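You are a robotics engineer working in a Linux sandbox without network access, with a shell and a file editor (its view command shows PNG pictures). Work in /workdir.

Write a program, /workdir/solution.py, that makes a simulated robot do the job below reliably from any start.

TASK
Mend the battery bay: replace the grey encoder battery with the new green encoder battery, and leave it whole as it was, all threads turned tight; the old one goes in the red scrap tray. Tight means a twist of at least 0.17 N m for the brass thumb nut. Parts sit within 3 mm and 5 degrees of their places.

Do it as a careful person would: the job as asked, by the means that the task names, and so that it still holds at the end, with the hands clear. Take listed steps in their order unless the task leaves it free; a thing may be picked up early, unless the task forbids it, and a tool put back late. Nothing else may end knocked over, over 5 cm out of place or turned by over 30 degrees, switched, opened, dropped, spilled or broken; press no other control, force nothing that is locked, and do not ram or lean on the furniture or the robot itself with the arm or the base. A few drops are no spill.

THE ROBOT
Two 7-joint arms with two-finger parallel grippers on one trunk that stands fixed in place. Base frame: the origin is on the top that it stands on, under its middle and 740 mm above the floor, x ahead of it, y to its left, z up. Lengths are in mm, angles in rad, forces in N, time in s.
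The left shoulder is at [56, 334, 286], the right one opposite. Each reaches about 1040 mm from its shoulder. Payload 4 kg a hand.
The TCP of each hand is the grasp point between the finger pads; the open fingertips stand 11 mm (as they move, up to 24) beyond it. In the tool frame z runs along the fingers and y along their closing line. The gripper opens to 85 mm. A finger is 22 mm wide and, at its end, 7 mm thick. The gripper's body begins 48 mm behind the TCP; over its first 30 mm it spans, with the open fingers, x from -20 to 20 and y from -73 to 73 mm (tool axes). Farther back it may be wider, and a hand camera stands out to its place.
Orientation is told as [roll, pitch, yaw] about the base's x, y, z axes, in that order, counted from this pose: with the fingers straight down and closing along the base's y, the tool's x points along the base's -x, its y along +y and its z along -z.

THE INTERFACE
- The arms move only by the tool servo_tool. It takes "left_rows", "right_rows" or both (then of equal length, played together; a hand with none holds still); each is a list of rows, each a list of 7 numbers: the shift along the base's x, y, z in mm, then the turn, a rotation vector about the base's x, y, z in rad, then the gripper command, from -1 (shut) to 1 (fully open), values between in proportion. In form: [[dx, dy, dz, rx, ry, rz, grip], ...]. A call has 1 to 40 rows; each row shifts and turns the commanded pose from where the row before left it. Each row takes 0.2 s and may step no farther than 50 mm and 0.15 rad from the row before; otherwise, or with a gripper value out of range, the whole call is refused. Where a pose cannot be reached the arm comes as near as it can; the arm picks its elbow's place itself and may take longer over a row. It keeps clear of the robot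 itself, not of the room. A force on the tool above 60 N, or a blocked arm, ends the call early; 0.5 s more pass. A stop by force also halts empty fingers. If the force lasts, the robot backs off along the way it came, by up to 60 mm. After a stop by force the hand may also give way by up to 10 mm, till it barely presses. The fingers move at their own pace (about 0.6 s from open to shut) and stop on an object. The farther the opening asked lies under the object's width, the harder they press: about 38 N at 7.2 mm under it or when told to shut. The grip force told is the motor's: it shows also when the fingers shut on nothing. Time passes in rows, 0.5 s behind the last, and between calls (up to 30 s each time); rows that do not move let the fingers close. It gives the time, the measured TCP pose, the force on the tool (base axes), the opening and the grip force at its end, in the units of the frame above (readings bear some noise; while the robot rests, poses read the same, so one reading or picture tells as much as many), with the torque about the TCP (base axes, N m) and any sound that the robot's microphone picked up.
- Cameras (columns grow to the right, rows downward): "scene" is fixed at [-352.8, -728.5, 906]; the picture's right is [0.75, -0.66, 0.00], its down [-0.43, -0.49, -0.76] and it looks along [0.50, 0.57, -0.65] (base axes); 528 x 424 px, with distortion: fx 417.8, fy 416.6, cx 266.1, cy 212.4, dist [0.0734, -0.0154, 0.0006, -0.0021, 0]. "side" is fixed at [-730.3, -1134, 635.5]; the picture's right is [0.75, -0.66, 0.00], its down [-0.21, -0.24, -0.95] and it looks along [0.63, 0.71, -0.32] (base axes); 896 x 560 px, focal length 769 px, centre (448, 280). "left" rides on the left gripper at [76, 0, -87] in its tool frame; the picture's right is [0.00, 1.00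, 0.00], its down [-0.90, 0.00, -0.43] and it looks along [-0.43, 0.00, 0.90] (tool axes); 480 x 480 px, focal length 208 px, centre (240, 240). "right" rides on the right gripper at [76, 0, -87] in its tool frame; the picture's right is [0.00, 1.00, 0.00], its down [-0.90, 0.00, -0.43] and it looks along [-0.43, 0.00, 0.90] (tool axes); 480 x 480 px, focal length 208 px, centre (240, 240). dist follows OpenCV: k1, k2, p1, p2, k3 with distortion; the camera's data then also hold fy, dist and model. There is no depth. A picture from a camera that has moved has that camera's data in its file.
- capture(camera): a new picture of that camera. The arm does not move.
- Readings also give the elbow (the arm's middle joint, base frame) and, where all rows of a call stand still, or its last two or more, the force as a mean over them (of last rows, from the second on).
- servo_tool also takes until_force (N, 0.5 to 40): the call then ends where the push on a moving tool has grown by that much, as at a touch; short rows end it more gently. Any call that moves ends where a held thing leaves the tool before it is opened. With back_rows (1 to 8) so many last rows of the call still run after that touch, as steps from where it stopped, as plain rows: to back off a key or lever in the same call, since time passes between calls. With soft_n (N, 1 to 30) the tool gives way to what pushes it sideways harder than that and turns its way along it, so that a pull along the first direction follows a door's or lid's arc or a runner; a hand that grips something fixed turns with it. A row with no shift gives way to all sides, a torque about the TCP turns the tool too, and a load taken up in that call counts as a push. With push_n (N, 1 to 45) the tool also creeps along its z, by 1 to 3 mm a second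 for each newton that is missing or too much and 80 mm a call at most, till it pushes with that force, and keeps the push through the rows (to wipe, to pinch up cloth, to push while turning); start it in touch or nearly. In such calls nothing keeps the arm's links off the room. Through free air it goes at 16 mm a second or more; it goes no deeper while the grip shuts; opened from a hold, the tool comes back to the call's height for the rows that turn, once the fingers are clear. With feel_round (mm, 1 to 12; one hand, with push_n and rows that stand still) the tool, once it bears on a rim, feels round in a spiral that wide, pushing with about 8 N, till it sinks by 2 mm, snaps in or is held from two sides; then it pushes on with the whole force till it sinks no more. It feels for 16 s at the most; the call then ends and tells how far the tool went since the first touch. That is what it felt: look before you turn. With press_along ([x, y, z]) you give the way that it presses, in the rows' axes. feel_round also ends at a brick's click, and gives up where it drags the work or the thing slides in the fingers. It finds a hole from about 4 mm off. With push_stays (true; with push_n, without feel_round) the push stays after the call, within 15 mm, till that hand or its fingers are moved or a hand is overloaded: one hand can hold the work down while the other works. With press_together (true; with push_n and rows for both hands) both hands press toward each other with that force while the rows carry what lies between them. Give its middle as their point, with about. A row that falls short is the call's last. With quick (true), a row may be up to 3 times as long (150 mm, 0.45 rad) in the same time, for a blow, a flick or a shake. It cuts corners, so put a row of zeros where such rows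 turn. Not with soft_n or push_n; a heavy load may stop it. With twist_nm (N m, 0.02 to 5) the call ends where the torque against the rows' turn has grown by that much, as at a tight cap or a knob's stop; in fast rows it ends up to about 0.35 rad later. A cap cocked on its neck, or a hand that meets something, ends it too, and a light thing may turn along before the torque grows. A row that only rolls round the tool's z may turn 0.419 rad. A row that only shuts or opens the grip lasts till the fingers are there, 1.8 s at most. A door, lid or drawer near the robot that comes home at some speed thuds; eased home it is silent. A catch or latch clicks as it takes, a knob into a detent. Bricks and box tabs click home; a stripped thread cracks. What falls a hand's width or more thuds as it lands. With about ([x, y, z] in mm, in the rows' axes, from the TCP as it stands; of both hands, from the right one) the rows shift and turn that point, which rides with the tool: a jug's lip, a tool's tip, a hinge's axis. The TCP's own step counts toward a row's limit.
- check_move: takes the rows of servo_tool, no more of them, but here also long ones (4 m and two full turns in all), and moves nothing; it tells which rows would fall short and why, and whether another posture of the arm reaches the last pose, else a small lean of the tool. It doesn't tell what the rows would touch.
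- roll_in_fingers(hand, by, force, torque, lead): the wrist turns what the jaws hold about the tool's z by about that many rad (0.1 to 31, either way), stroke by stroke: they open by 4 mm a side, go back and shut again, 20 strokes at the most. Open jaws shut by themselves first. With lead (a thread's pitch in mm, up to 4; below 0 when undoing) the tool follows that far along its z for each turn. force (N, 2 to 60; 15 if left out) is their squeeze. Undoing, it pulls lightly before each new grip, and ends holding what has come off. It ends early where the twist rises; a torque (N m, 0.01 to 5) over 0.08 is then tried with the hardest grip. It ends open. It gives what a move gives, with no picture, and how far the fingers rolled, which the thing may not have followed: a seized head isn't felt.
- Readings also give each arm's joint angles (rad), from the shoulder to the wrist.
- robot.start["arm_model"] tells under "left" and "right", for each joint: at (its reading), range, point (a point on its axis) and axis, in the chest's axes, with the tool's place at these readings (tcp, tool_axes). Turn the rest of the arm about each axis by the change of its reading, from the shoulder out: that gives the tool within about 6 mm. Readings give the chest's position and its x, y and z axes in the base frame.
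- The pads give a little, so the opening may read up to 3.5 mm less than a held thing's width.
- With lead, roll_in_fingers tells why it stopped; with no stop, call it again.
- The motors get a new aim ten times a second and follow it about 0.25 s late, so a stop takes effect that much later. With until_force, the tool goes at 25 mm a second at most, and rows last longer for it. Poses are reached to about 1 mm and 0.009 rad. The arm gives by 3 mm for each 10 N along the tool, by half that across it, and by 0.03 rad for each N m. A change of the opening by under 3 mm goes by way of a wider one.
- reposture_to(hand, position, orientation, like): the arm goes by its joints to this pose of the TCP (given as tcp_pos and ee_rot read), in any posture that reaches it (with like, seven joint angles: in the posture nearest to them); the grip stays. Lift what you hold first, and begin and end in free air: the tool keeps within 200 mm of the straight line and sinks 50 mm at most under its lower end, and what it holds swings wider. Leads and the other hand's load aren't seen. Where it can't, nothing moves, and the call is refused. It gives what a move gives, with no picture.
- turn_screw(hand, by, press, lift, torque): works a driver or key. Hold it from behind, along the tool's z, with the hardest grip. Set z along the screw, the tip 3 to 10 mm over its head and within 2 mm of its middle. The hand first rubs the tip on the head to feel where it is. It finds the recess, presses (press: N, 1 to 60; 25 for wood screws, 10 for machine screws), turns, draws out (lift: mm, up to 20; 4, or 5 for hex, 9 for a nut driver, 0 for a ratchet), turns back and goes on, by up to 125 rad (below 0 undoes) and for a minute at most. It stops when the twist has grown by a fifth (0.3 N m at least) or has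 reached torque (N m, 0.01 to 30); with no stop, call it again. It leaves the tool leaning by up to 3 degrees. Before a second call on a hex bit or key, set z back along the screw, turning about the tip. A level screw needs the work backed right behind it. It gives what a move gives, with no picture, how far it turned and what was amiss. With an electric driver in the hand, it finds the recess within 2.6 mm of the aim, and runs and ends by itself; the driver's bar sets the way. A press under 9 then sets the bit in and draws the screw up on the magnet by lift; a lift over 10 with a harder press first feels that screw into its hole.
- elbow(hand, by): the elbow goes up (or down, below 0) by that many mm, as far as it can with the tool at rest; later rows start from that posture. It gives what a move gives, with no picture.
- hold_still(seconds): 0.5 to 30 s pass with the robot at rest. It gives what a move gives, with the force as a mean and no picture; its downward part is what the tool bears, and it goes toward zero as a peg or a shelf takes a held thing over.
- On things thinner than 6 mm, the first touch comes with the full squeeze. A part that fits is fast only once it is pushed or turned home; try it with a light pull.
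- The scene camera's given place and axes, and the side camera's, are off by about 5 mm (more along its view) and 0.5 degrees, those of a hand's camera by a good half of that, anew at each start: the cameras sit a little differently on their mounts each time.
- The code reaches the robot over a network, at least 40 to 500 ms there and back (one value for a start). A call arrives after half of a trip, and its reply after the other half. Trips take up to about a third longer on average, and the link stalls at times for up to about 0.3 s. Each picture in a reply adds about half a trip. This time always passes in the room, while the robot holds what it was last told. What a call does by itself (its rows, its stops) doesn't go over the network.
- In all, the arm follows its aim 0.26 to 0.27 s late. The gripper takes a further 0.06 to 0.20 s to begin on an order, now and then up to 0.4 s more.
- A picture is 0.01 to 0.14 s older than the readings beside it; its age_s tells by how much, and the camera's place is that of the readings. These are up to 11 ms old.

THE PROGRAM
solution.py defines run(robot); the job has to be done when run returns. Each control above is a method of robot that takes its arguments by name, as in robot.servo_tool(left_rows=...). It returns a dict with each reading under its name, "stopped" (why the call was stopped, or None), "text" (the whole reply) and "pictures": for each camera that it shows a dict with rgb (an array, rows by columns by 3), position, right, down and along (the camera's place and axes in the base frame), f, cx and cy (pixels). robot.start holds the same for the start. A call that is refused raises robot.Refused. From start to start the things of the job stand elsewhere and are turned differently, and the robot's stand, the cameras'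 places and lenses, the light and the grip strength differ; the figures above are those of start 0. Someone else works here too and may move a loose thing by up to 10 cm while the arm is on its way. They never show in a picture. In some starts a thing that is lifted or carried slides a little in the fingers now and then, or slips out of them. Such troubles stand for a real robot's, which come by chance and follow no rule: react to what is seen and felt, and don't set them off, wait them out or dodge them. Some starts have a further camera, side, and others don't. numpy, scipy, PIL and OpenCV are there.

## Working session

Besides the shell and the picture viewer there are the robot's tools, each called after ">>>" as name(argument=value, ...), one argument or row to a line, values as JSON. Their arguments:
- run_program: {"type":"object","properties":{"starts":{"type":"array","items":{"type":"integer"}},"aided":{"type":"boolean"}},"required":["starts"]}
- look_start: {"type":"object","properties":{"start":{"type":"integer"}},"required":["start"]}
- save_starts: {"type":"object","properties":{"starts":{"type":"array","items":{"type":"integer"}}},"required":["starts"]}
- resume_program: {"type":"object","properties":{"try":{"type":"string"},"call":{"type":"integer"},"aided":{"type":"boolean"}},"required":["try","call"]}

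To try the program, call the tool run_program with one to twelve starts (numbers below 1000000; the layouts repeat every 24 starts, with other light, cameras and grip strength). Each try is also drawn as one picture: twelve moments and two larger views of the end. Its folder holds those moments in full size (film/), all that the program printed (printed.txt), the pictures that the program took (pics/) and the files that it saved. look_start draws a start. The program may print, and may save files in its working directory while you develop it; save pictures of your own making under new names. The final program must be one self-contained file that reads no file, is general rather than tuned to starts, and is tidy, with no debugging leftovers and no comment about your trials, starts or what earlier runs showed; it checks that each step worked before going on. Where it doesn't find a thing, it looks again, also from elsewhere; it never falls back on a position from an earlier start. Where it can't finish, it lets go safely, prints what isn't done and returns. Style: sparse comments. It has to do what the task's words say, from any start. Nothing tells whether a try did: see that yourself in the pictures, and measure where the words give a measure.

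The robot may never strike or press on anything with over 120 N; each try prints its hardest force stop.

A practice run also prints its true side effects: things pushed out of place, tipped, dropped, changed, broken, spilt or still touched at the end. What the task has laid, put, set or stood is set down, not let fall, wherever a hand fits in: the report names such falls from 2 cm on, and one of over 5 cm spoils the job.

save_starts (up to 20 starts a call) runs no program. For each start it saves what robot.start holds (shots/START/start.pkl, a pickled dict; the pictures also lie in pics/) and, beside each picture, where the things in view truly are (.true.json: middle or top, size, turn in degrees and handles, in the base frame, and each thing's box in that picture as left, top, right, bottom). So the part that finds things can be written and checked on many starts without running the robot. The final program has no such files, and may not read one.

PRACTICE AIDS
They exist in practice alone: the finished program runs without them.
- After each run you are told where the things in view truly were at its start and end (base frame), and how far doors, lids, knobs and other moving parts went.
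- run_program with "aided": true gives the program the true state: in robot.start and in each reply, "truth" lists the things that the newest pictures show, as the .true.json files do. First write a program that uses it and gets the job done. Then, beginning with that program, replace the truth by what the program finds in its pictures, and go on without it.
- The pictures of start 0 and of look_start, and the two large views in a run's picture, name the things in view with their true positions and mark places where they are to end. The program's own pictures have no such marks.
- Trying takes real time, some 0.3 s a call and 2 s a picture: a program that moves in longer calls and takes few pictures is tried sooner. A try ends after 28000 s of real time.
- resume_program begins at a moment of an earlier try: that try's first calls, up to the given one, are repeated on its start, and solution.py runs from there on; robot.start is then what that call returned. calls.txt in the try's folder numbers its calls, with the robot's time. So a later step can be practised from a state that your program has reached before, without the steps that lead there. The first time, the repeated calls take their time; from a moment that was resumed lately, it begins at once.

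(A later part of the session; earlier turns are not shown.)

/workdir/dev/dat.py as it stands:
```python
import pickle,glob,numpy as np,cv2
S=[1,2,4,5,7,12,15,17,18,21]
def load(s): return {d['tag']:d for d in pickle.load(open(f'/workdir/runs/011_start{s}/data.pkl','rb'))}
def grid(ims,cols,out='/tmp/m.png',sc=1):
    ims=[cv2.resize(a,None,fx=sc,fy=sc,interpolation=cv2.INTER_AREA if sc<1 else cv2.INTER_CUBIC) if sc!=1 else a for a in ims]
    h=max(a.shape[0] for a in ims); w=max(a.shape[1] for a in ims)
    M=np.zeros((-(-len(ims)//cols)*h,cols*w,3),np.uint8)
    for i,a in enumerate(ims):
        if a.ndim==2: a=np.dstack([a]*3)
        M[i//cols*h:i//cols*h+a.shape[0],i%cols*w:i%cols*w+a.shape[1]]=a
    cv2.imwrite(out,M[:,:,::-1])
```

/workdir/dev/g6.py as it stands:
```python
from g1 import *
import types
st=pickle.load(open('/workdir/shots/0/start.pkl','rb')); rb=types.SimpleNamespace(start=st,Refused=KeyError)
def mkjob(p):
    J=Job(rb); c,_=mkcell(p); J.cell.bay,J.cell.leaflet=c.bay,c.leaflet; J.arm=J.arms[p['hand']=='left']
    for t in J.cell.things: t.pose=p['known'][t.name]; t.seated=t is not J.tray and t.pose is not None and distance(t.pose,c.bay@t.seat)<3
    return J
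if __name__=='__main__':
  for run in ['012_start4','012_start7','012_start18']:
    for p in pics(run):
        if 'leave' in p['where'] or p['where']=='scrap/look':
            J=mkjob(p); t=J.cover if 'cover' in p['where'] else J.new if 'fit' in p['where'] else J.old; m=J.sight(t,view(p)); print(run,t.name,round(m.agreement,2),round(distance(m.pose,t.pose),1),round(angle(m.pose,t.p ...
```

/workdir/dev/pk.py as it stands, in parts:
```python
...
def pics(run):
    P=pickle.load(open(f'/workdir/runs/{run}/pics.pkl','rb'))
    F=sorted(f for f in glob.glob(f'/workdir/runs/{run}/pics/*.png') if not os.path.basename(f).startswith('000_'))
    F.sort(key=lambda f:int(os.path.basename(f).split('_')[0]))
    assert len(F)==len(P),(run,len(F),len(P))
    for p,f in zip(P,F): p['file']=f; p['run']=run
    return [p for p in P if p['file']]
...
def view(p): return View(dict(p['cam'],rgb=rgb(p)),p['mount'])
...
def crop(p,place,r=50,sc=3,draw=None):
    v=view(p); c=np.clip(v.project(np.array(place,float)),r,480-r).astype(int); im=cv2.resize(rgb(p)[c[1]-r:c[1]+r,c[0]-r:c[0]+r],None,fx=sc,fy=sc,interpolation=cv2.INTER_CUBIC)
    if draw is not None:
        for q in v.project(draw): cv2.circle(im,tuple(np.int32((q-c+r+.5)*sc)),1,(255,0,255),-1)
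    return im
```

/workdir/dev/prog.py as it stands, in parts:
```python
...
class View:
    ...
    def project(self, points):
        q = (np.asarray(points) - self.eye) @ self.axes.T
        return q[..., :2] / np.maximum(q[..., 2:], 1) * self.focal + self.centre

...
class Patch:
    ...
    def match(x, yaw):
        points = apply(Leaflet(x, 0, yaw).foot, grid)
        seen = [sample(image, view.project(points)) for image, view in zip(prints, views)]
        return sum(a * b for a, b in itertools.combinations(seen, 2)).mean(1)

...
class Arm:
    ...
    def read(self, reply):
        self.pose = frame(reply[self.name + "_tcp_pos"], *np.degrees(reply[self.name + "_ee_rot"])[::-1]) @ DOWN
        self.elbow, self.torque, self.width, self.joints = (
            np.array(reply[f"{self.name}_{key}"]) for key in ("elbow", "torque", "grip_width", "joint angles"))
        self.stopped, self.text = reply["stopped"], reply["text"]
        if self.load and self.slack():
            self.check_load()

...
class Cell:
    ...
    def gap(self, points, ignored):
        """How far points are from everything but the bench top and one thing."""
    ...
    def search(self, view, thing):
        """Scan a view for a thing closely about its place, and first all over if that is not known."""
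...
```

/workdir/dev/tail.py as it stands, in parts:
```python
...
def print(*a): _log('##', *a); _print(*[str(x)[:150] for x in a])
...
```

>>> run_program(
  starts=[2,5,8,11,19,3,9,12,14,16,20,22],
  aided=true,
)

```text
start 2: the program ran to its end; ended at 732 s after 261 calls; force stops 0; side effects: eb cover is still touched; picture: runs/031_start2/film.png
truly, at the start (base frame, mm): battery cover middle [115.0, 0.0, 87.0], turned -90.0 degrees; green encoder battery middle [51.0, -114.0, 13.0], turned 137.0 degrees; brass thumb nut middle [115.0, 56.0, 90.0], turned -90.0 degrees; brass thumb nut middle [115.0, -56.0, 90.0], turned -90.0 degrees; grey encoder battery middle [115.0, 0.0, 63.0], turned -90.0 degrees; red scrap tray top [102.0, 207.0, 4.0], turned -85.0 degrees; gripper leaflet middle [214.0, -690.0, 133.0], turned -90.0 degrees; carton leaflet middle [234.0, 910.0, 133.0], turned -90.0 degrees; red tape gun middle [-86.0, 644.0, 29.0], turned 10.0 degrees
truly, at the end (base frame, mm): battery cover middle [35.0, 67.0, 31.0], turned -61.0 degrees; green encoder battery middle [51.0, -114.0, 13.0], turned 137.0 degrees; brass thumb nut middle [36.0, -160.0, 8.0], turned -26.0 degrees; brass thumb nut middle [132.0, -210.0, 8.0], turned 30.0 degrees; grey encoder battery middle [115.0, 0.0, 63.0], turned -90.0 degrees; red scrap tray top [102.0, 207.0, 4.0], turned -85.0 degrees; gripper leaflet middle [214.0, -690.0, 133.0], turned -90.0 degrees; carton leaflet middle [234.0, 910.0, 133.0], turned -90.0 degrees; red tape gun middle [-86.0, 644.0, 29.0], turned 10.0 degrees
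Stopped: there is no room to handle the cover. Not done: take off the cover; put the grey battery in the scrap tray; fit the green battery; refit the

start 5: the program ran to its end; ended at 2039 s after 878 calls; force stops 0; side effects: none; picture: runs/031_start5/film.png
truly, at the start (base frame, mm): battery cover middle [165.0, 0.0, 87.0], turned -90.0 degrees; green encoder battery middle [52.0, -230.0, 13.0], turned 96.0 degrees; brass thumb nut middle [165.0, 56.0, 90.0], turned -90.0 degrees; brass thumb nut middle [165.0, -56.0, 90.0], turned -90.0 degrees; grey encoder battery middle [165.0, 0.0, 63.0], turned -90.0 degrees; red scrap tray top [153.0, 198.0, 4.0], turned -74.0 degrees; gripper leaflet middle [264.0, -690.0, 133.0], turned -90.0 degrees; battery leaflet middle [311.0, -79.0, 128.0], turned -91.0 degrees; jaw sensor middle [55.0, -540.0, 14.0], turned -90.0 degrees; blue air fitting middle [60.0, -470.0, 13.0], turned -90.0 degrees; scrap tray middle [153.0, 198.0, 13.0], turned -74.0 degrees; spacer bush middle [-15.0, -540.0, 8.0], turned -180.0 degrees; knurled nut middle [-10.0, -470.0, 8.0], turned -90.0 degrees; sliding jaw middle [-85.0, -543.0, 19.0], turned 90.0 degrees; gripper finger middle [-85.0, -471.0, 26.0], turned 90.0 degrees
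truly, at the end (base frame, mm): battery cover middle [165.0, 1.0, 87.0], turned -90.0 degrees; green encoder battery middle [165.0, 0.0, 63.0], turned -90.0 degrees; brass thumb nut middle [52.0, -291.0, 8.0], turned -128.0 degrees; brass thumb nut middle [165.0, -56.0, 90.0], turned 8.0 degrees; grey encoder battery middle [155.0, 202.0, 17.0], turned -15.0 degrees; red scrap tray top [154.0, 197.0, 4.0], turned -74.0 degrees; gripper leaflet middle [264.0, -690.0, 133.0], turned -90.0 degrees; carton leaflet middle [284.0, 910.0, 133.0], turned -90.0 degrees; red tape gun middle [-36.0, 644.0, 29.0], turned 10.0 degrees; brown carton back top flap middle [4.0, 870.0, 11.0], turned to 0.0 degrees (shut 90.0, open 0.0); jaw sensor middle [55.0, -540.0, 14.0], turned -90.0 degrees
truly, parts that move: brown carton back top flap turns from 90 (shut) to 0 (open) degrees: 0 at the start, 0 to 0 on the way, 0 at the end
Setback: the right thumb nut is not where it was
Setback: the right thumb nut is not where it was
Setback: the fingers did not get the right thumb nut
Setback: the right thumb nut is not where it was
Setback: the right thumb nut is not where it was
Setback: the grey battery is not where it was
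Setback: the green battery is not where it was
Setback: the cover had to be rocked before it can be taken
Setback: the right thumb nut is not where it was
Setback: the right thumb nut is not where it was
Stopped: there is no room to handle the left thumb nut. Not done: refit and tighten the left thumb nut; check the scrap tray.

start 8: the program ran to its end; ended at 2709 s after 978 calls; force stops 0; side effects: none; picture: runs/031_start8/film.png
truly, at the start (base frame, mm): battery cover middle [115.0, 0.0, 87.0], turned -90.0 degrees; green encoder battery middle [77.0, -146.0, 13.0], turned 113.0 degrees; brass thumb nut middle [115.0, 56.0, 90.0], turned -90.0 degrees; brass thumb nut middle [115.0, -56.0, 90.0], turned -90.0 degrees; grey encoder battery middle [115.0, 0.0, 63.0], turned -90.0 degrees; red scrap tray top [43.0, 182.0, 4.0], turned -66.0 degrees; gripper leaflet middle [214.0, -690.0, 133.0], turned -90.0 degrees; carton leaflet middle [234.0, 910.0, 133.0], turned -90.0 degrees; red tape gun middle [-86.0, 644.0, 29.0], turned 10.0 degrees
truly, at the end (base frame, mm): battery cover middle [115.0, 0.0, 87.0], turned -90.0 degrees; green encoder battery middle [77.0, -146.0, 13.0], turned 113.0 degrees; brass thumb nut middle [41.0, -340.0, 8.0], turned -137.0 degrees; brass thumb nut middle [130.0, -128.0, 8.0], turned -28.0 degrees; grey encoder battery middle [115.0, 0.0, 63.0], turned -90.0 degrees; red scrap tray top [43.0, 182.0, 4.0], turned -66.0 degrees; gripper leaflet middle [214.0, -690.0, 133.0], turned -90.0 degrees; carton leaflet middle [234.0, 910.0, 133.0], turned -90.0 degrees; red tape gun middle [-86.0, 644.0, 29.0], turned 10.0 degrees
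Setback: the left thumb nut is not where it was
Setback: the left thumb nut is not where it was
Setback: the left thumb nut is not where it was
Setback: the left thumb nut is not where it was
Setback: the left thumb nut is not where it was
Setback: the left thumb nut is not where it was
Setback: the left thumb nut is not where it was
Setback: the left thumb nut is not where it was
Setback: the left thumb nut is not where it was
Setback: the left thumb nut is not where it was
Setback: the left thumb nut is not where it was
Setback: the left thumb nut is not where it was
Setback: the left thumb nut is not where it was
Setback: the left thumb nut is not where it was
Setback: the left thumb nut is not where it was
Stopped: too many setbacks. Not done: take off the left thumb nut; take off the cover; put the grey battery in the scrap tray; fit the green battery;

start 11: the program ran to its end; ended at 2155 s after 828 calls; force stops 0; side effects: none; picture: runs/031_start11/film.png
truly, at the start (base frame, mm): battery cover middle [115.0, 0.0, 87.0], turned -90.0 degrees; green encoder battery middle [42.0, -136.0, 13.0], turned -105.0 degrees; brass thumb nut middle [115.0, 56.0, 90.0], turned -90.0 degrees; brass thumb nut middle [115.0, -56.0, 90.0], turned -90.0 degrees; grey encoder battery middle [115.0, 0.0, 63.0], turned -90.0 degrees; red scrap tray top [31.0, 165.0, 4.0], turned -61.0 degrees; gripper leaflet middle [214.0, -690.0, 133.0], turned -90.0 degrees; carton leaflet middle [234.0, 910.0, 133.0], turned -90.0 degrees; red tape gun middle [-86.0, 644.0, 29.0], turned 10.0 degrees
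truly, at the end (base frame, mm): battery cover middle [115.0, 1.0, 87.0], turned -90.0 degrees; green encoder battery middle [115.0, 0.0, 63.0], turned -90.0 degrees; brass thumb nut middle [115.0, 56.0, 96.0], turned 3.0 degrees; brass thumb nut middle [115.0, -56.0, 90.0], turned 41.0 degrees; grey encoder battery middle [32.0, 164.0, 17.0], turned -93.0 degrees; red scrap tray top [31.0, 165.0, 4.0], turned -61.0 degrees; gripper leaflet middle [214.0, -690.0, 133.0], turned -90.0 degrees; carton leaflet middle [234.0, 910.0, 133.0], turned -90.0 degrees; red tape gun middle [-86.0, 644.0, 29.0], turned 10.0 degrees
Setback: the left thumb nut is not where it was
Setback: the left thumb nut is not where it was
Setback: the left thumb nut is not where it was
Setback: the left thumb nut is not where it was
Setback: the left thumb nut is not where it was
Setback: the left thumb nut is not where it was
Setback: the left thumb nut is not where it was
Setback: the left thumb nut is not where it was
Setback: the left thumb nut is not where it was
Setback: the left thumb nut is not where it was
Setback: the left thumb nut is not where it was
Setback: the left thumb nut is not where it was
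Setback: the left thumb nut is not where it was
Setback: the left thumb nut is not where it was
Setback: the left thumb nut is not where it was
Stopped: too many setbacks. Not done: refit and tighten the left thumb nut; check the scrap tray.

start 19: the program ran to its end; ended at 1561 s after 679 calls; force stops 0; side effects: none; picture: runs/031_start19/film.png
truly, at the start (base frame, mm): battery cover middle [165.0, 0.0, 87.0], turned -90.0 degrees; green encoder battery middle [112.0, -187.0, 13.0], turned -163.0 degrees; brass thumb nut middle [165.0, 56.0, 90.0], turned -90.0 degrees; brass thumb nut middle [165.0, -56.0, 90.0], turned -90.0 degrees; grey encoder battery middle [165.0, 0.0, 63.0], turned -90.0 degrees; red scrap tray top [61.0, 150.0, 4.0], turned -85.0 degrees; gripper leaflet middle [264.0, -690.0, 133.0], turned -90.0 degrees; jaw sensor middle [55.0, -540.0, 14.0], turned -90.0 degrees; blue air fitting middle [60.0, -470.0, 13.0], turned -90.0 degrees; red tape gun middle [-36.0, 644.0, 29.0], turned 10.0 degrees; spacer bush middle [-15.0, -540.0, 8.0], turned -180.0 degrees; knurled nut middle [-10.0, -470.0, 8.0], turned -90.0 degrees; carton leaflet middle [284.0, 910.0, 133.0], turned -90.0 degrees; sliding jaw middle [-85.0, -543.0, 19.0], turned 90.0 degrees; gripper finger middle [-85.0, -471.0, 26.0], turned 90.0 degrees
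truly, at the end (base frame, mm): battery cover middle [164.0, 0.0, 86.0], turned -90.0 degrees; green encoder battery middle [165.0, 0.0, 63.0], turned -90.0 degrees; brass thumb nut middle [165.0, 56.0, 90.0], turned -48.0 degrees; brass thumb nut middle [165.0, -56.0, 90.0], turned -178.0 degrees; grey encoder battery middle [61.0, 150.0, 17.0], turned -85.0 degrees; red scrap tray top [61.0, 150.0, 4.0], turned -85.0 degrees; gripper leaflet middle [264.0, -690.0, 133.0], turned -90.0 degrees; carton leaflet middle [284.0, 910.0, 133.0], turned -90.0 degrees; red tape gun middle [-36.0, 644.0, 29.0], turned 10.0 degrees; jaw sensor middle [55.0, -540.0, 14.0], turned -90.0 degrees
Setback: the right thumb nut is not where it was
Setback: the right thumb nut is not where it was
The battery bay is mended.

start 3: the program ran to its end; ended at 1167 s after 517 calls; force stops 0; side effects: none; picture: runs/031_start3/film.png
truly, at the start (base frame, mm): battery cover middle [115.0, 0.0, 87.0], turned -90.0 degrees; green encoder battery middle [78.0, -121.0, 13.0], turned -112.0 degrees; brass thumb nut middle [115.0, 56.0, 90.0], turned -90.0 degrees; brass thumb nut middle [115.0, -56.0, 90.0], turned -90.0 degrees; grey encoder battery middle [115.0, 0.0, 63.0], turned -90.0 degrees; red scrap tray top [11.0, 173.0, 4.0], turned -103.0 degrees; gripper leaflet middle [214.0, -690.0, 133.0], turned -90.0 degrees; carton leaflet middle [234.0, 910.0, 133.0], turned -90.0 degrees; red tape gun middle [-86.0, 644.0, 29.0], turned 10.0 degrees
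truly, at the end (base frame, mm): battery cover middle [116.0, 0.0, 87.0], turned -90.0 degrees; green encoder battery middle [115.0, 0.0, 63.0], turned -90.0 degrees; brass thumb nut middle [53.0, -272.0, 12.0], turned 75.0 degrees; brass thumb nut middle [115.0, -56.0, 90.0], turned 96.0 degrees; grey encoder battery middle [12.0, 174.0, 17.0], turned 137.0 degrees; red scrap tray top [10.0, 180.0, 4.0], turned -103.0 degrees; gripper leaflet middle [214.0, -690.0, 133.0], turned -90.0 degrees; carton leaflet middle [234.0, 910.0, 133.0], turned -90.0 degrees; red tape gun middle [-86.0, 644.0, 29.0], turned 10.0 degrees
Setback: the green battery is not where it was
Setback: the left hand fell short of its goal
Setback: the fingers did not get the left thumb nut
Stopped: there is no room to handle the left thumb nut. Not done: refit and tighten the left thumb nut; check the scrap tray.

start 9: the program ran to its end; ended at 818 s after 302 calls; force stops 0; side effects: eb flat is still touched; picture: runs/031_start9/film.png
truly, at the start (base frame, mm): battery cover middle [115.0, 0.0, 87.0], turned -90.0 degrees; green encoder battery middle [-1.0, -202.0, 13.0], turned -115.0 degrees; brass thumb nut middle [115.0, 56.0, 90.0], turned -90.0 degrees; brass thumb nut middle [115.0, -56.0, 90.0], turned -90.0 degrees; grey encoder battery middle [115.0, 0.0, 63.0], turned -90.0 degrees; red scrap tray top [74.0, 189.0, 4.0], turned -65.0 degrees; gripper leaflet middle [214.0, -690.0, 133.0], turned -90.0 degrees; carton leaflet middle [234.0, 910.0, 133.0], turned -90.0 degrees; red tape gun middle [-86.0, 644.0, 29.0], turned 10.0 degrees
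truly, at the end (base frame, mm): battery cover middle [51.0, -128.0, 10.0], turned 0.0 degrees; green encoder battery middle [-1.0, -202.0, 13.0], turned -115.0 degrees; brass thumb nut middle [162.0, -135.0, 12.0], turned 117.0 degrees; brass thumb nut middle [132.0, -208.0, 8.0], turned 92.0 degrees; grey encoder battery middle [56.0, 37.0, 49.0], turned -68.0 degrees; red scrap tray top [74.0, 189.0, 4.0], turned -65.0 degrees; gripper leaflet middle [214.0, -690.0, 133.0], turned -90.0 degrees; carton leaflet middle [234.0, 910.0, 133.0], turned -90.0 degrees; red tape gun middle [-86.0, 644.0, 29.0], turned 10.0 degrees
Setback: something was in the way of the grey battery
Stopped: there is no room to handle the grey battery. Not done: put the grey battery in the scrap tray; fit the green battery; refit the cover; refit

start 12: the program ran to its end; ended at 1565 s after 619 calls; force stops 0; side effects: none; picture: runs/031_start12/film.png
truly, at the start (base frame, mm): battery cover middle [115.0, 0.0, 87.0], turned -90.0 degrees; green encoder battery middle [168.0, -117.0, 13.0], turned 9.0 degrees; brass thumb nut middle [115.0, 56.0, 90.0], turned -90.0 degrees; brass thumb nut middle [115.0, -56.0, 90.0], turned -90.0 degrees; grey encoder battery middle [115.0, 0.0, 63.0], turned -90.0 degrees; red scrap tray top [84.0, 177.0, 4.0], turned -117.0 degrees; gripper leaflet middle [214.0, -690.0, 133.0], turned -90.0 degrees; carton leaflet middle [234.0, 910.0, 133.0], turned -90.0 degrees; red tape gun middle [-86.0, 644.0, 29.0], turned 10.0 degrees
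truly, at the end (base frame, mm): battery cover middle [115.0, 0.0, 86.0], turned -91.0 degrees; green encoder battery middle [115.0, 0.0, 63.0], turned -91.0 degrees; brass thumb nut middle [115.0, 56.0, 90.0], turned -48.0 degrees; brass thumb nut middle [115.0, -56.0, 90.0], turned 42.0 degrees; grey encoder battery middle [85.0, 178.0, 17.0], turned -147.0 degrees; red scrap tray top [83.0, 178.0, 4.0], turned -117.0 degrees; gripper leaflet middle [214.0, -690.0, 133.0], turned -90.0 degrees; red tape gun middle [-86.0, 644.0, 29.0], turned 10.0 degrees
Setback: the left thumb nut is not where it was
Setback: the left thumb nut is not where it was
The battery bay is mended.

start 14: the program ran to its end; ended at 968 s after 405 calls; force stops 0; side effects: eb flat was dropped, not set down; picture: runs/031_start14/film.png
truly, at the start (base frame, mm): battery cover middle [115.0, 0.0, 87.0], turned -90.0 degrees; green encoder battery middle [3.0, -142.0, 13.0], turned 12.0 degrees; brass thumb nut middle [115.0, 56.0, 90.0], turned -90.0 degrees; brass thumb nut middle [115.0, -56.0, 90.0], turned -90.0 degrees; grey encoder battery middle [115.0, 0.0, 63.0], turned -90.0 degrees; red scrap tray top [26.0, 143.0, 4.0], turned -78.0 degrees; gripper leaflet middle [214.0, -690.0, 133.0], turned -90.0 degrees; carton leaflet middle [234.0, 910.0, 133.0], turned -90.0 degrees; red tape gun middle [-86.0, 644.0, 29.0], turned 10.0 degrees
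truly, at the end (base frame, mm): battery cover middle [115.0, 1.0, 87.0], turned -90.0 degrees; green encoder battery middle [115.0, 0.0, 63.0], turned -89.0 degrees; brass thumb nut middle [150.0, -229.0, 8.0], turned 154.0 degrees; brass thumb nut middle [42.0, -50.0, 8.0], turned 30.0 degrees; grey encoder battery middle [26.0, 143.0, 17.0], turned -78.0 degrees; red scrap tray top [26.0, 143.0, 4.0], turned -78.0 degrees; gripper leaflet middle [214.0, -690.0, 133.0], turned -90.0 degrees; carton leaflet middle [234.0, 910.0, 133.0], turned -90.0 degrees; red tape gun middle [-86.0, 644.0, 29.0], turned 10.0 degrees
Setback: the cover is not where it was
Setback: the cover is not where it was
Stopped: there is no room to handle the right thumb nut. Not done: refit and tighten the right thumb nut; refit and tighten the left thumb nut; check

start 16: the program ran to its end; ended at 618 s after 234 calls; force stops 0; side effects: none; picture: runs/031_start16/film.png
truly, at the start (base frame, mm): battery cover middle [115.0, 0.0, 87.0], turned -90.0 degrees; green encoder battery middle [71.0, -117.0, 13.0], turned 79.0 degrees; brass thumb nut middle [115.0, 56.0, 90.0], turned -90.0 degrees; brass thumb nut middle [115.0, -56.0, 90.0], turned -90.0 degrees; grey encoder battery middle [115.0, 0.0, 63.0], turned -90.0 degrees; red scrap tray top [49.0, 178.0, 4.0], turned -115.0 degrees; gripper leaflet middle [214.0, -690.0, 133.0], turned -90.0 degrees; carton leaflet middle [234.0, 910.0, 133.0], turned -90.0 degrees; red tape gun middle [-86.0, 644.0, 29.0], turned 10.0 degrees
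truly, at the end (base frame, mm): battery cover middle [115.0, 0.0, 87.0], turned -90.0 degrees; green encoder battery middle [71.0, -117.0, 13.0], turned 79.0 degrees; brass thumb nut middle [185.0, -9.0, 12.0], turned 78.0 degrees; brass thumb nut middle [131.0, -129.0, 8.0], turned 35.0 degrees; grey encoder battery middle [115.0, 0.0, 63.0], turned -90.0 degrees; red scrap tray top [49.0, 178.0, 4.0], turned -115.0 degrees; gripper leaflet middle [214.0, -690.0, 133.0], turned -90.0 degrees; carton leaflet middle [234.0, 910.0, 133.0], turned -90.0 degrees; red tape gun middle [-86.0, 644.0, 29.0], turned 10.0 degrees
Setback: the left thumb nut is not where it was
Stopped: there is no room to handle the left thumb nut. Not done: take off the left thumb nut; take off the cover; put the grey battery in the scrap t

start 20: the program ran to its end; ended at 2861 s after 644 calls; force stops 0; side effects: eb flat was dropped, not set down; picture: runs/031_start20/film.png
truly, at the start (base frame, mm): battery cover middle [115.0, 0.0, 87.0], turned -90.0 degrees; green encoder battery middle [62.0, -137.0, 13.0], turned -7.0 degrees; brass thumb nut middle [115.0, 56.0, 90.0], turned -90.0 degrees; brass thumb nut middle [115.0, -56.0, 90.0], turned -90.0 degrees; grey encoder battery middle [115.0, 0.0, 63.0], turned -90.0 degrees; red scrap tray top [28.0, 147.0, 4.0], turned -59.0 degrees; gripper leaflet middle [214.0, -690.0, 133.0], turned -90.0 degrees; carton leaflet middle [234.0, 910.0, 133.0], turned -90.0 degrees; red tape gun middle [-86.0, 644.0, 29.0], turned 10.0 degrees
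truly, at the end (base frame, mm): battery cover middle [148.0, -178.0, 10.0], turned -90.0 degrees; green encoder battery middle [62.0, -137.0, 13.0], turned -7.0 degrees; brass thumb nut middle [196.0, -288.0, 8.0], turned 94.0 degrees; brass thumb nut middle [84.0, -190.0, 8.0], turned 149.0 degrees; grey encoder battery middle [34.0, 57.0, 28.0], turned -22.0 degrees; red scrap tray top [28.0, 147.0, 4.0], turned -59.0 degrees; gripper leaflet middle [214.0, -690.0, 133.0], turned -90.0 degrees; carton leaflet middle [234.0, 910.0, 133.0], turned -90.0 degrees; red tape gun middle [-86.0, 644.0, 29.0], turned 10.0 degrees
Setback: the grey battery is not where it was
Setback: the grey battery is not where it was
Setback: the grey battery is not where it was
Setback: the grey battery is not where it was
Setback: the grey battery is not where it was
Setback: the grey battery is not where it was
Setback: the left hand met something
Setback: the left hand met something
Setback: the left hand met something
Setback: the grey battery is not where it was
Setback: the grey battery is not where it was
Setback: the grey battery is not where it was
Setback: the grey battery is not where it was
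Setback: the grey battery is not where it was
Setback: the grey battery is not where it was
Stopped: too many setbacks. Not done: put the grey battery in the scrap tray; fit the green battery; refit the cover; refit and tighten the right thum

start 22: the program ran to its end; ended at 2151 s after 781 calls; force stops 0; side effects: none; picture: runs/031_start22/film.png
truly, at the start (base frame, mm): battery cover middle [115.0, 0.0, 87.0], turned -90.0 degrees; green encoder battery middle [47.0, -142.0, 13.0], turned -120.0 degrees; brass thumb nut middle [115.0, 56.0, 90.0], turned -90.0 degrees; brass thumb nut middle [115.0, -56.0, 90.0], turned -90.0 degrees; grey encoder battery middle [115.0, 0.0, 63.0], turned -90.0 degrees; red scrap tray top [75.0, 189.0, 4.0], turned -64.0 degrees; gripper leaflet middle [214.0, -690.0, 133.0], turned -90.0 degrees; carton leaflet middle [234.0, 910.0, 133.0], turned -90.0 degrees; red tape gun middle [-86.0, 644.0, 29.0], turned 10.0 degrees
truly, at the end (base frame, mm): battery cover middle [114.0, 0.0, 87.0], turned -90.0 degrees; brass thumb nut middle [130.0, -113.0, 8.0], turned 2.0 degrees; brass thumb nut middle [17.0, -298.0, 8.0], turned 29.0 degrees; grey encoder battery middle [72.0, 203.0, 17.0], turned 85.0 degrees; red scrap tray top [75.0, 189.0, 4.0], turned -64.0 degrees; gripper leaflet middle [214.0, -690.0, 133.0], turned -90.0 degrees; carton leaflet middle [234.0, 910.0, 133.0], turned -90.0 degrees; red tape gun middle [-86.0, 644.0, 29.0], turned 10.0 degrees
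Setback: the grey battery is not where it was
Setback: the grey battery is not where it was
Setback: the grey battery is not where it was
Setback: the grey battery is not where it was
Setback: the grey battery is not where it was
Setback: the grey battery is not where it was
Setback: the grey battery is not where it was
Setback: the grey battery is not where it was
Setback: the grey battery still lies awkwardly
Stopped: there is no room to handle the right thumb nut. Not done: refit and tighten the right thumb nut; refit and tighten the left thumb nut; check
```

```bash
cd /workdir/dev; rm -rf old5; mkdir old5; cp p?_*.py old5/; cat > sl2.py <<'E'
import glob,re,sys
key={'right thumb nut':('bra',None),'left thumb nut':('bra',None),'cover':('cov',0),'green battery':('gre',0),'grey battery':('gre',-1)}
for f in sorted(glob.glob('/workdir/runs/'+sys.argv[1]+'/log.txt')):
    L=open(f).read().split('\n')
    for i,l in enumerate(L):
        m=re.search(r'the (.*) slipped',l)
        if not m: continue
        forced=any('DROP' in x for x in L[i-6:i])
        if forced!=(sys.argv[2]=='f'): continue
        j=max(k for k in range(i) if re.search('(take/grip|stroke/grip|stroke) ',L[k])); t0=int(re.search(r' t(\d+)',L[j])[1])
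        q=[x for x in L[:i] if re.match(r'\d+ t',x) and 'check_load' not in x][-1].split()
        pic=next((x for x in L[i:] if 'PIC' in x),''); k,n=key[m[1]]; T=re.findall(k+r'(\[[^\]]*\])y[^t]*(t\d+)',pic)
        print(f.split('/')[3].replace('start',''),m[1][:5],q[3].split('/')[0][:8],'/'.join(q[3].split('/')[-2:]),f'+{int(q[1][1:])-t0}s',[round(float(v)) for v in q[5].split(',')],'>',*[''.join(t) for t in (T if n is None else T[n:][:1])])
E
python3 sl2.py '0[123]*' n | sed 's/, /,/g'
```

```text
013_13 green step travel/move +5s [114,0,161] > [219,-211,13]t0
013_3 green step lift/move +2s [115,-141,152] > [80,-158,13]t0
013_3 green step travel/swing +6s [80,-158,152] > [89,-169,15]t90
014_13 green step lift/move +2s [175,-216,153] > [149,-169,15]t90
014_3 grey  step lift/move +2s [133,-206,143] > [111,-201,13]t0
014_9 grey  step travel/swing +7s [-19,-134,152] > [-31,-136,26]t90
015_13 cover take_off glide/move +12s [69,-112,152] > [-5,-157,10]t0
015_13 cover fit_cove lift/move +2s [34,-192,138] > [34,-188,10]t0
015_3 left  remove_n glide/move +7s [103,-119,153] > [112,-29,93]t34 [116,-190,8]t0
015_9 left  fit_nut glide/move +6s [-5,-145,153] > [-463,-356,-708]t44 [115,-56,90]t0
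020_24 left  remove_n glide/move +7s [128,-177,150] >
020_26 right remove_n set_down/move +9s [118,-159,61] >
020_26 green fit_batt lift/move +2s [50,-116,150] >
020_30 grey  scrap lift/move +3s [117,1,152] >
021_26 cover take_off lift/move +5s [115,1,154] > [115,0,87]t0
022_3 left  fit_nut lift/move +3s [164,-240,152] > [134,-247,9]t174 [115,-56,90]t0
022_3 left  fit_nut lift/move +3s [98,-221,122] > [122,-231,8]t180 [115,-56,90]t0
022_30 right remove_n set_down/move +12s [83,-147,65] > [115,56,90]t0 [146,-206,12]t90
022_30 cover fit_cove lift/move +4s [35,-158,150] > [36,-159,10]t0
022_38 right remove_n glide/move +10s [99,-144,152] > [115,56,90]t0 [136,-331,12]t90
022_40 left  fit_nut lift/move +3s [133,-205,150] > [133,-161,8]t0 [115,-56,90]t0
022_9 left  fit_nut lift/move +3s [133,-210,136] > [133,-162,8]t180 [115,-56,90]t0
025_24 green fit_batt travel/swing +5s [35,-178,153] > [36,-178,13]t0
025_24 cover fit_cove rise/move +4s [212,-271,129] > [212,-270,10]t0
025_24 cover fit_cove set_down/move +66s [35,-159,101] > [33,-160,10]t0
025_24 right fit_nut rise/move +4s [101,-144,152] > [133,-210,8]t0 [100,-144,8]t0
025_24 left  fit_nut rise/move +3s [132,-211,153] > [218,-318,12]t45 [115,-56,90]t0
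025_3 right fit_nut rise/move +3s [118,-194,142] > [166,-242,8]t0 [118,-234,8]t180
025_3 right fit_nut travel/swing +15s [114,-157,153] > [166,-242,8]t0 [114,-161,12]t90
025_9 left  fit_nut rise/move +5s [132,-208,152] > [95,-220,8]t0 [115,-56,90]t0
026_38 left  fit_nut glide/move +6s [130,-63,150] > [142,-176,8]t0 [115,-56,90]t0
026_49 cover fit_cove rise/move +4s [99,-145,153] > [99,-143,10]t0
026_55 green fit_batt rise/move +3s [39,-198,147] > [41,-216,13]t0
026_55 green fit_batt set_down/touch +14s [210,-305,64] > [214,-316,13]t0
026_57 green fit_batt rise/move +4s [-1,-201,153] > [3,-194,13]t0
026_57 right fit_nut rise/move +3s [133,-126,152] > [37,-128,8]t0 [176,-151,8]t180
026_57 left  fit_nut rise/move +4s [37,-127,132] > [35,-99,8]t0 [115,-56,90]t0Traceback (most recent call last):
  File "/workdir/dev/sl2.py", line 10, in <module>
    j=max(k for k in range(i) if re.search('(take/grip|stroke/grip|stroke) ',L[k])); t0=int(re.search(r' t(\d+)',L[j])[1])
ValueError: max() iterable argument is empty
```

```bash
cd /workdir/dev; export OMP_NUM_THREADS=1; cat pk.py; cat > c1.py <<'E'
from g6 import *
CS=[('031_start2','cover',(35,67,31)),('031_start9','old',(56,37,49)),('031_start20','old',(34,57,28)),('031_start14','nut0',(42,-50,8)),('027_start19','nut',(-8,-55,8)),('031_start16','nut1',(185,-9,12)),('031_start3','nut1',(53,-272,12)),('031_start22','nut0',(17,-298,8)),('031_start5','nut1',(52,-291,8)),('027_start7','nut',(111,-381,12))]
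if __name__=='__main__':
  I=[]
  for run,k,c in CS:
    P=pics(run); c=np.array(c,float); best=None
    for p in P:
        T=[t for t in p['truth'] if 'centre' in t and norm(t['centre']-c)<8]
        if not T or p['leaflet'] is None: continue
        v=view(p); J=mkjob(p); px=v.project(c)-v.centre
        if px[1]<10 and abs(px).max()<200:
            rays=c+np.linspace(.08,.9,20)[:,None]*(v.eye-c); J.cell.things=[]; s=min(J.cell.gap(rays,None).min(),8)*30-norm(v.eye-c)
            if best is None or s>best[0]: best=s,p,T[0]
    _,p,t=best; print(run,t['centre'],t['yaw'],t['tilt'],[(n,(K[:3,3]).round().tolist(),K[2,:3].round(1).tolist()) for n,K in P[-1]['known'].items() if K is not None and norm(K[:3,3]-c)<30])
    I.append(cv2.resize(crop(p,c,70,2),(240,240)))
  cv2.imwrite('/tmp/a.png',np.vstack([np.hstack(I[:5]),np.hstack(I[5:])])[:,:,::-1])
E
python3 c1.py; for r in 2 9 20 14 16 3 22 5; do grep "sight" ../runs/031_start$r/log.txt | tail -1; done
```

```text
import pickle,glob,sys,os,cv2,types
from prog import *
from dat import grid
def pics(run):
    P=pickle.load(open(f'/workdir/runs/{run}/pics.pkl','rb'))
    F=sorted(f for f in glob.glob(f'/workdir/runs/{run}/pics/*.png') if not os.path.basename(f).startswith('000_'))
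    F.sort(key=lambda f:int(os.path.basename(f).split('_')[0]))
    assert len(F)==len(P),(run,len(F),len(P))
    for p,f in zip(P,F): p['file']=f; p['run']=run
    return [p for p in P if p['file']]
def rgb(p): return cv2.imread(p['file'])[:,:,::-1].copy()
def view(p): return View(dict(p['cam'],rgb=rgb(p)),p['mount'])
def true(p,name): return [t for t in p['truth'] or [] if name in t['name'] and 'centre' in t]
def pic(run,n): return [p for p in pics(run) if p['n']==n][0]
def crop(p,place,r=50,sc=3,draw=None):
    v=view(p); c=np.clip(v.project(np.array(place,float)),r,480-r).astype(int); im=cv2.resize(rgb(p)[c[1]-r:c[1]+r,c[0]-r:c[0]+r],None,fx=sc,fy=sc,interpolation=cv2.INTER_CUBIC)
    if draw is not None:
        for q in v.project(draw): cv2.circle(im,tuple(np.int32((q-c+r+.5)*sc)),1,(255,0,255),-1)
    return im
031_start2 [35.0, 67.0, 31.0] -60.0 71 []
031_start9 [56.0, 35.0, 49.0] -70.0 134 []
031_start20 [34.0, 57.0, 28.0] -22.0 129 []
031_start14 [42.0, -50.0, 8.0] 30.0 0 []
027_start19 [-8.0, -55.0, 8.0] 110.0 0 [('right thumb nut', [-8.0, -52.0, 8.0], [0.0, 0.0, 1.0])]
     sight cover 0.0 4.4s
     sight cover 0.95 [  50.9 -128.1   12. ] -0.4 up [0. 0. 1.] 0.5s
     sight grey battery 0.78 [ 154.9 -180.    25.1] 178.1 up [ 1.  -0.1  0. ] 6.3s
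     sight right thumb nut 0.97 [ 41.2 -49.8   8. ] 30.0 up [0. 0. 1.] 4.1s
     sight left thumb nut 0.77 [188.4 -11.1   8. ] 0.0 up [0. 0. 1.] 2.4s
     sight left thumb nut 0.9 [  53.2 -271.5   12.5] -10.5 up [-0.7  0.7  0. ] 1.8s
     sight right thumb nut 0.78 [  15.5 -295.2    8. ] -90.0 up [0. 0. 1.] 0.4s
     sight left thumb nut 0.0 0.4sTraceback (most recent call last):
  File "/workdir/dev/c1.py", line 14, in <module>
    _,p,t=best; print(run,t['centre'],t['yaw'],t['tilt'],[(n,(K[:3,3]).round().tolist(),K[2,:3].round(1).tolist()) for n,K in P[-1]['known'].items() if K is not None and norm(K[:3,3]-c)<30])
    ^^^^^
TypeError: cannot unpack non-iterable NoneType object
```

View /tmp/a.png

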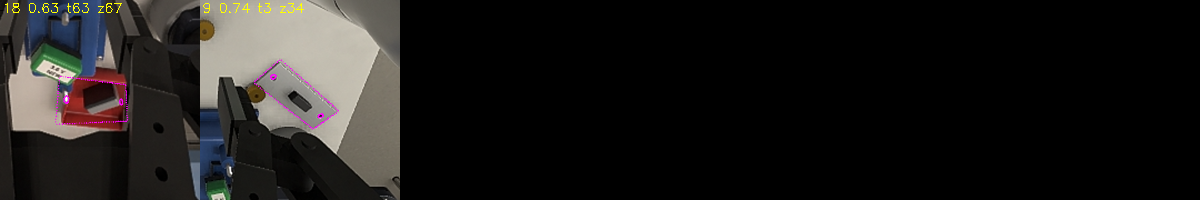

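```bash
cd /workdir/dev; ls; cat build.sh; wc -l p1_geo.py p2_see.py p3_arm.py p4_job.py
```

```text
b1.py
b2.py
b3.py
b4.py
b4.sh
b5.py
build.sh
c1.py
d1.py
dat.py
dr.sh
e1.py
e2.py
e3.py
e4.py
e5.py
e6.py
e7.py
e8.py
ed.py
f1.py
f2.py
f3.py
f4.py
fl.py
fl.sh
g1.py
g10.py
g2.py
g3.py
g4.py
g5.py
g6.py
k1.py
lg.sh
lib0.py
m1.py
mont.py
mounts.pkl
n1.py
n2.py
n3.py
n4.py
n5.py
n6.py
n7.py
n8.py
n9.py
old1
old2
old3
old4
old5
oldprog.py
p1_geo.py
p2_see.py
p3_arm.py
p4_job.py
pk.py
prog.py
r1.py
r2.py
r3.py
r4.py
r5.py
s1.py
s2.py
s3.py
s4.py
sl.sh
sl2.py
slips.py
t1.py
t10.py
t11.py
t12.py
t13.py
t14.py
t15.py
t16.py
t17.py
t2.py
t3.py
t4.py
t5.py
t6.py
t7.py
t8.py
t9.py
tail.py
tilt.pkl
v0.py
x1.py
x10.py
x2.py
x3.py
x4.py
x5.py
x6.py
x7.py
x8.py
x9.py
#!/bin/bash
cd /workdir/dev
cat p1_geo.py p2_see.py p3_arm.py p4_job.py > prog.py
if [ "$1" = dev ]; then cat prog.py tail.py $2 > ../solution.py; else cp prog.py ../solution.py; fi
python3 -c "import ast;ast.parse(open('../solution.py').read())" && wc -l prog.py
  437 p1_geo.py
  370 p2_see.py
  407 p3_arm.py
  500 p4_job.py
 1714 total
```

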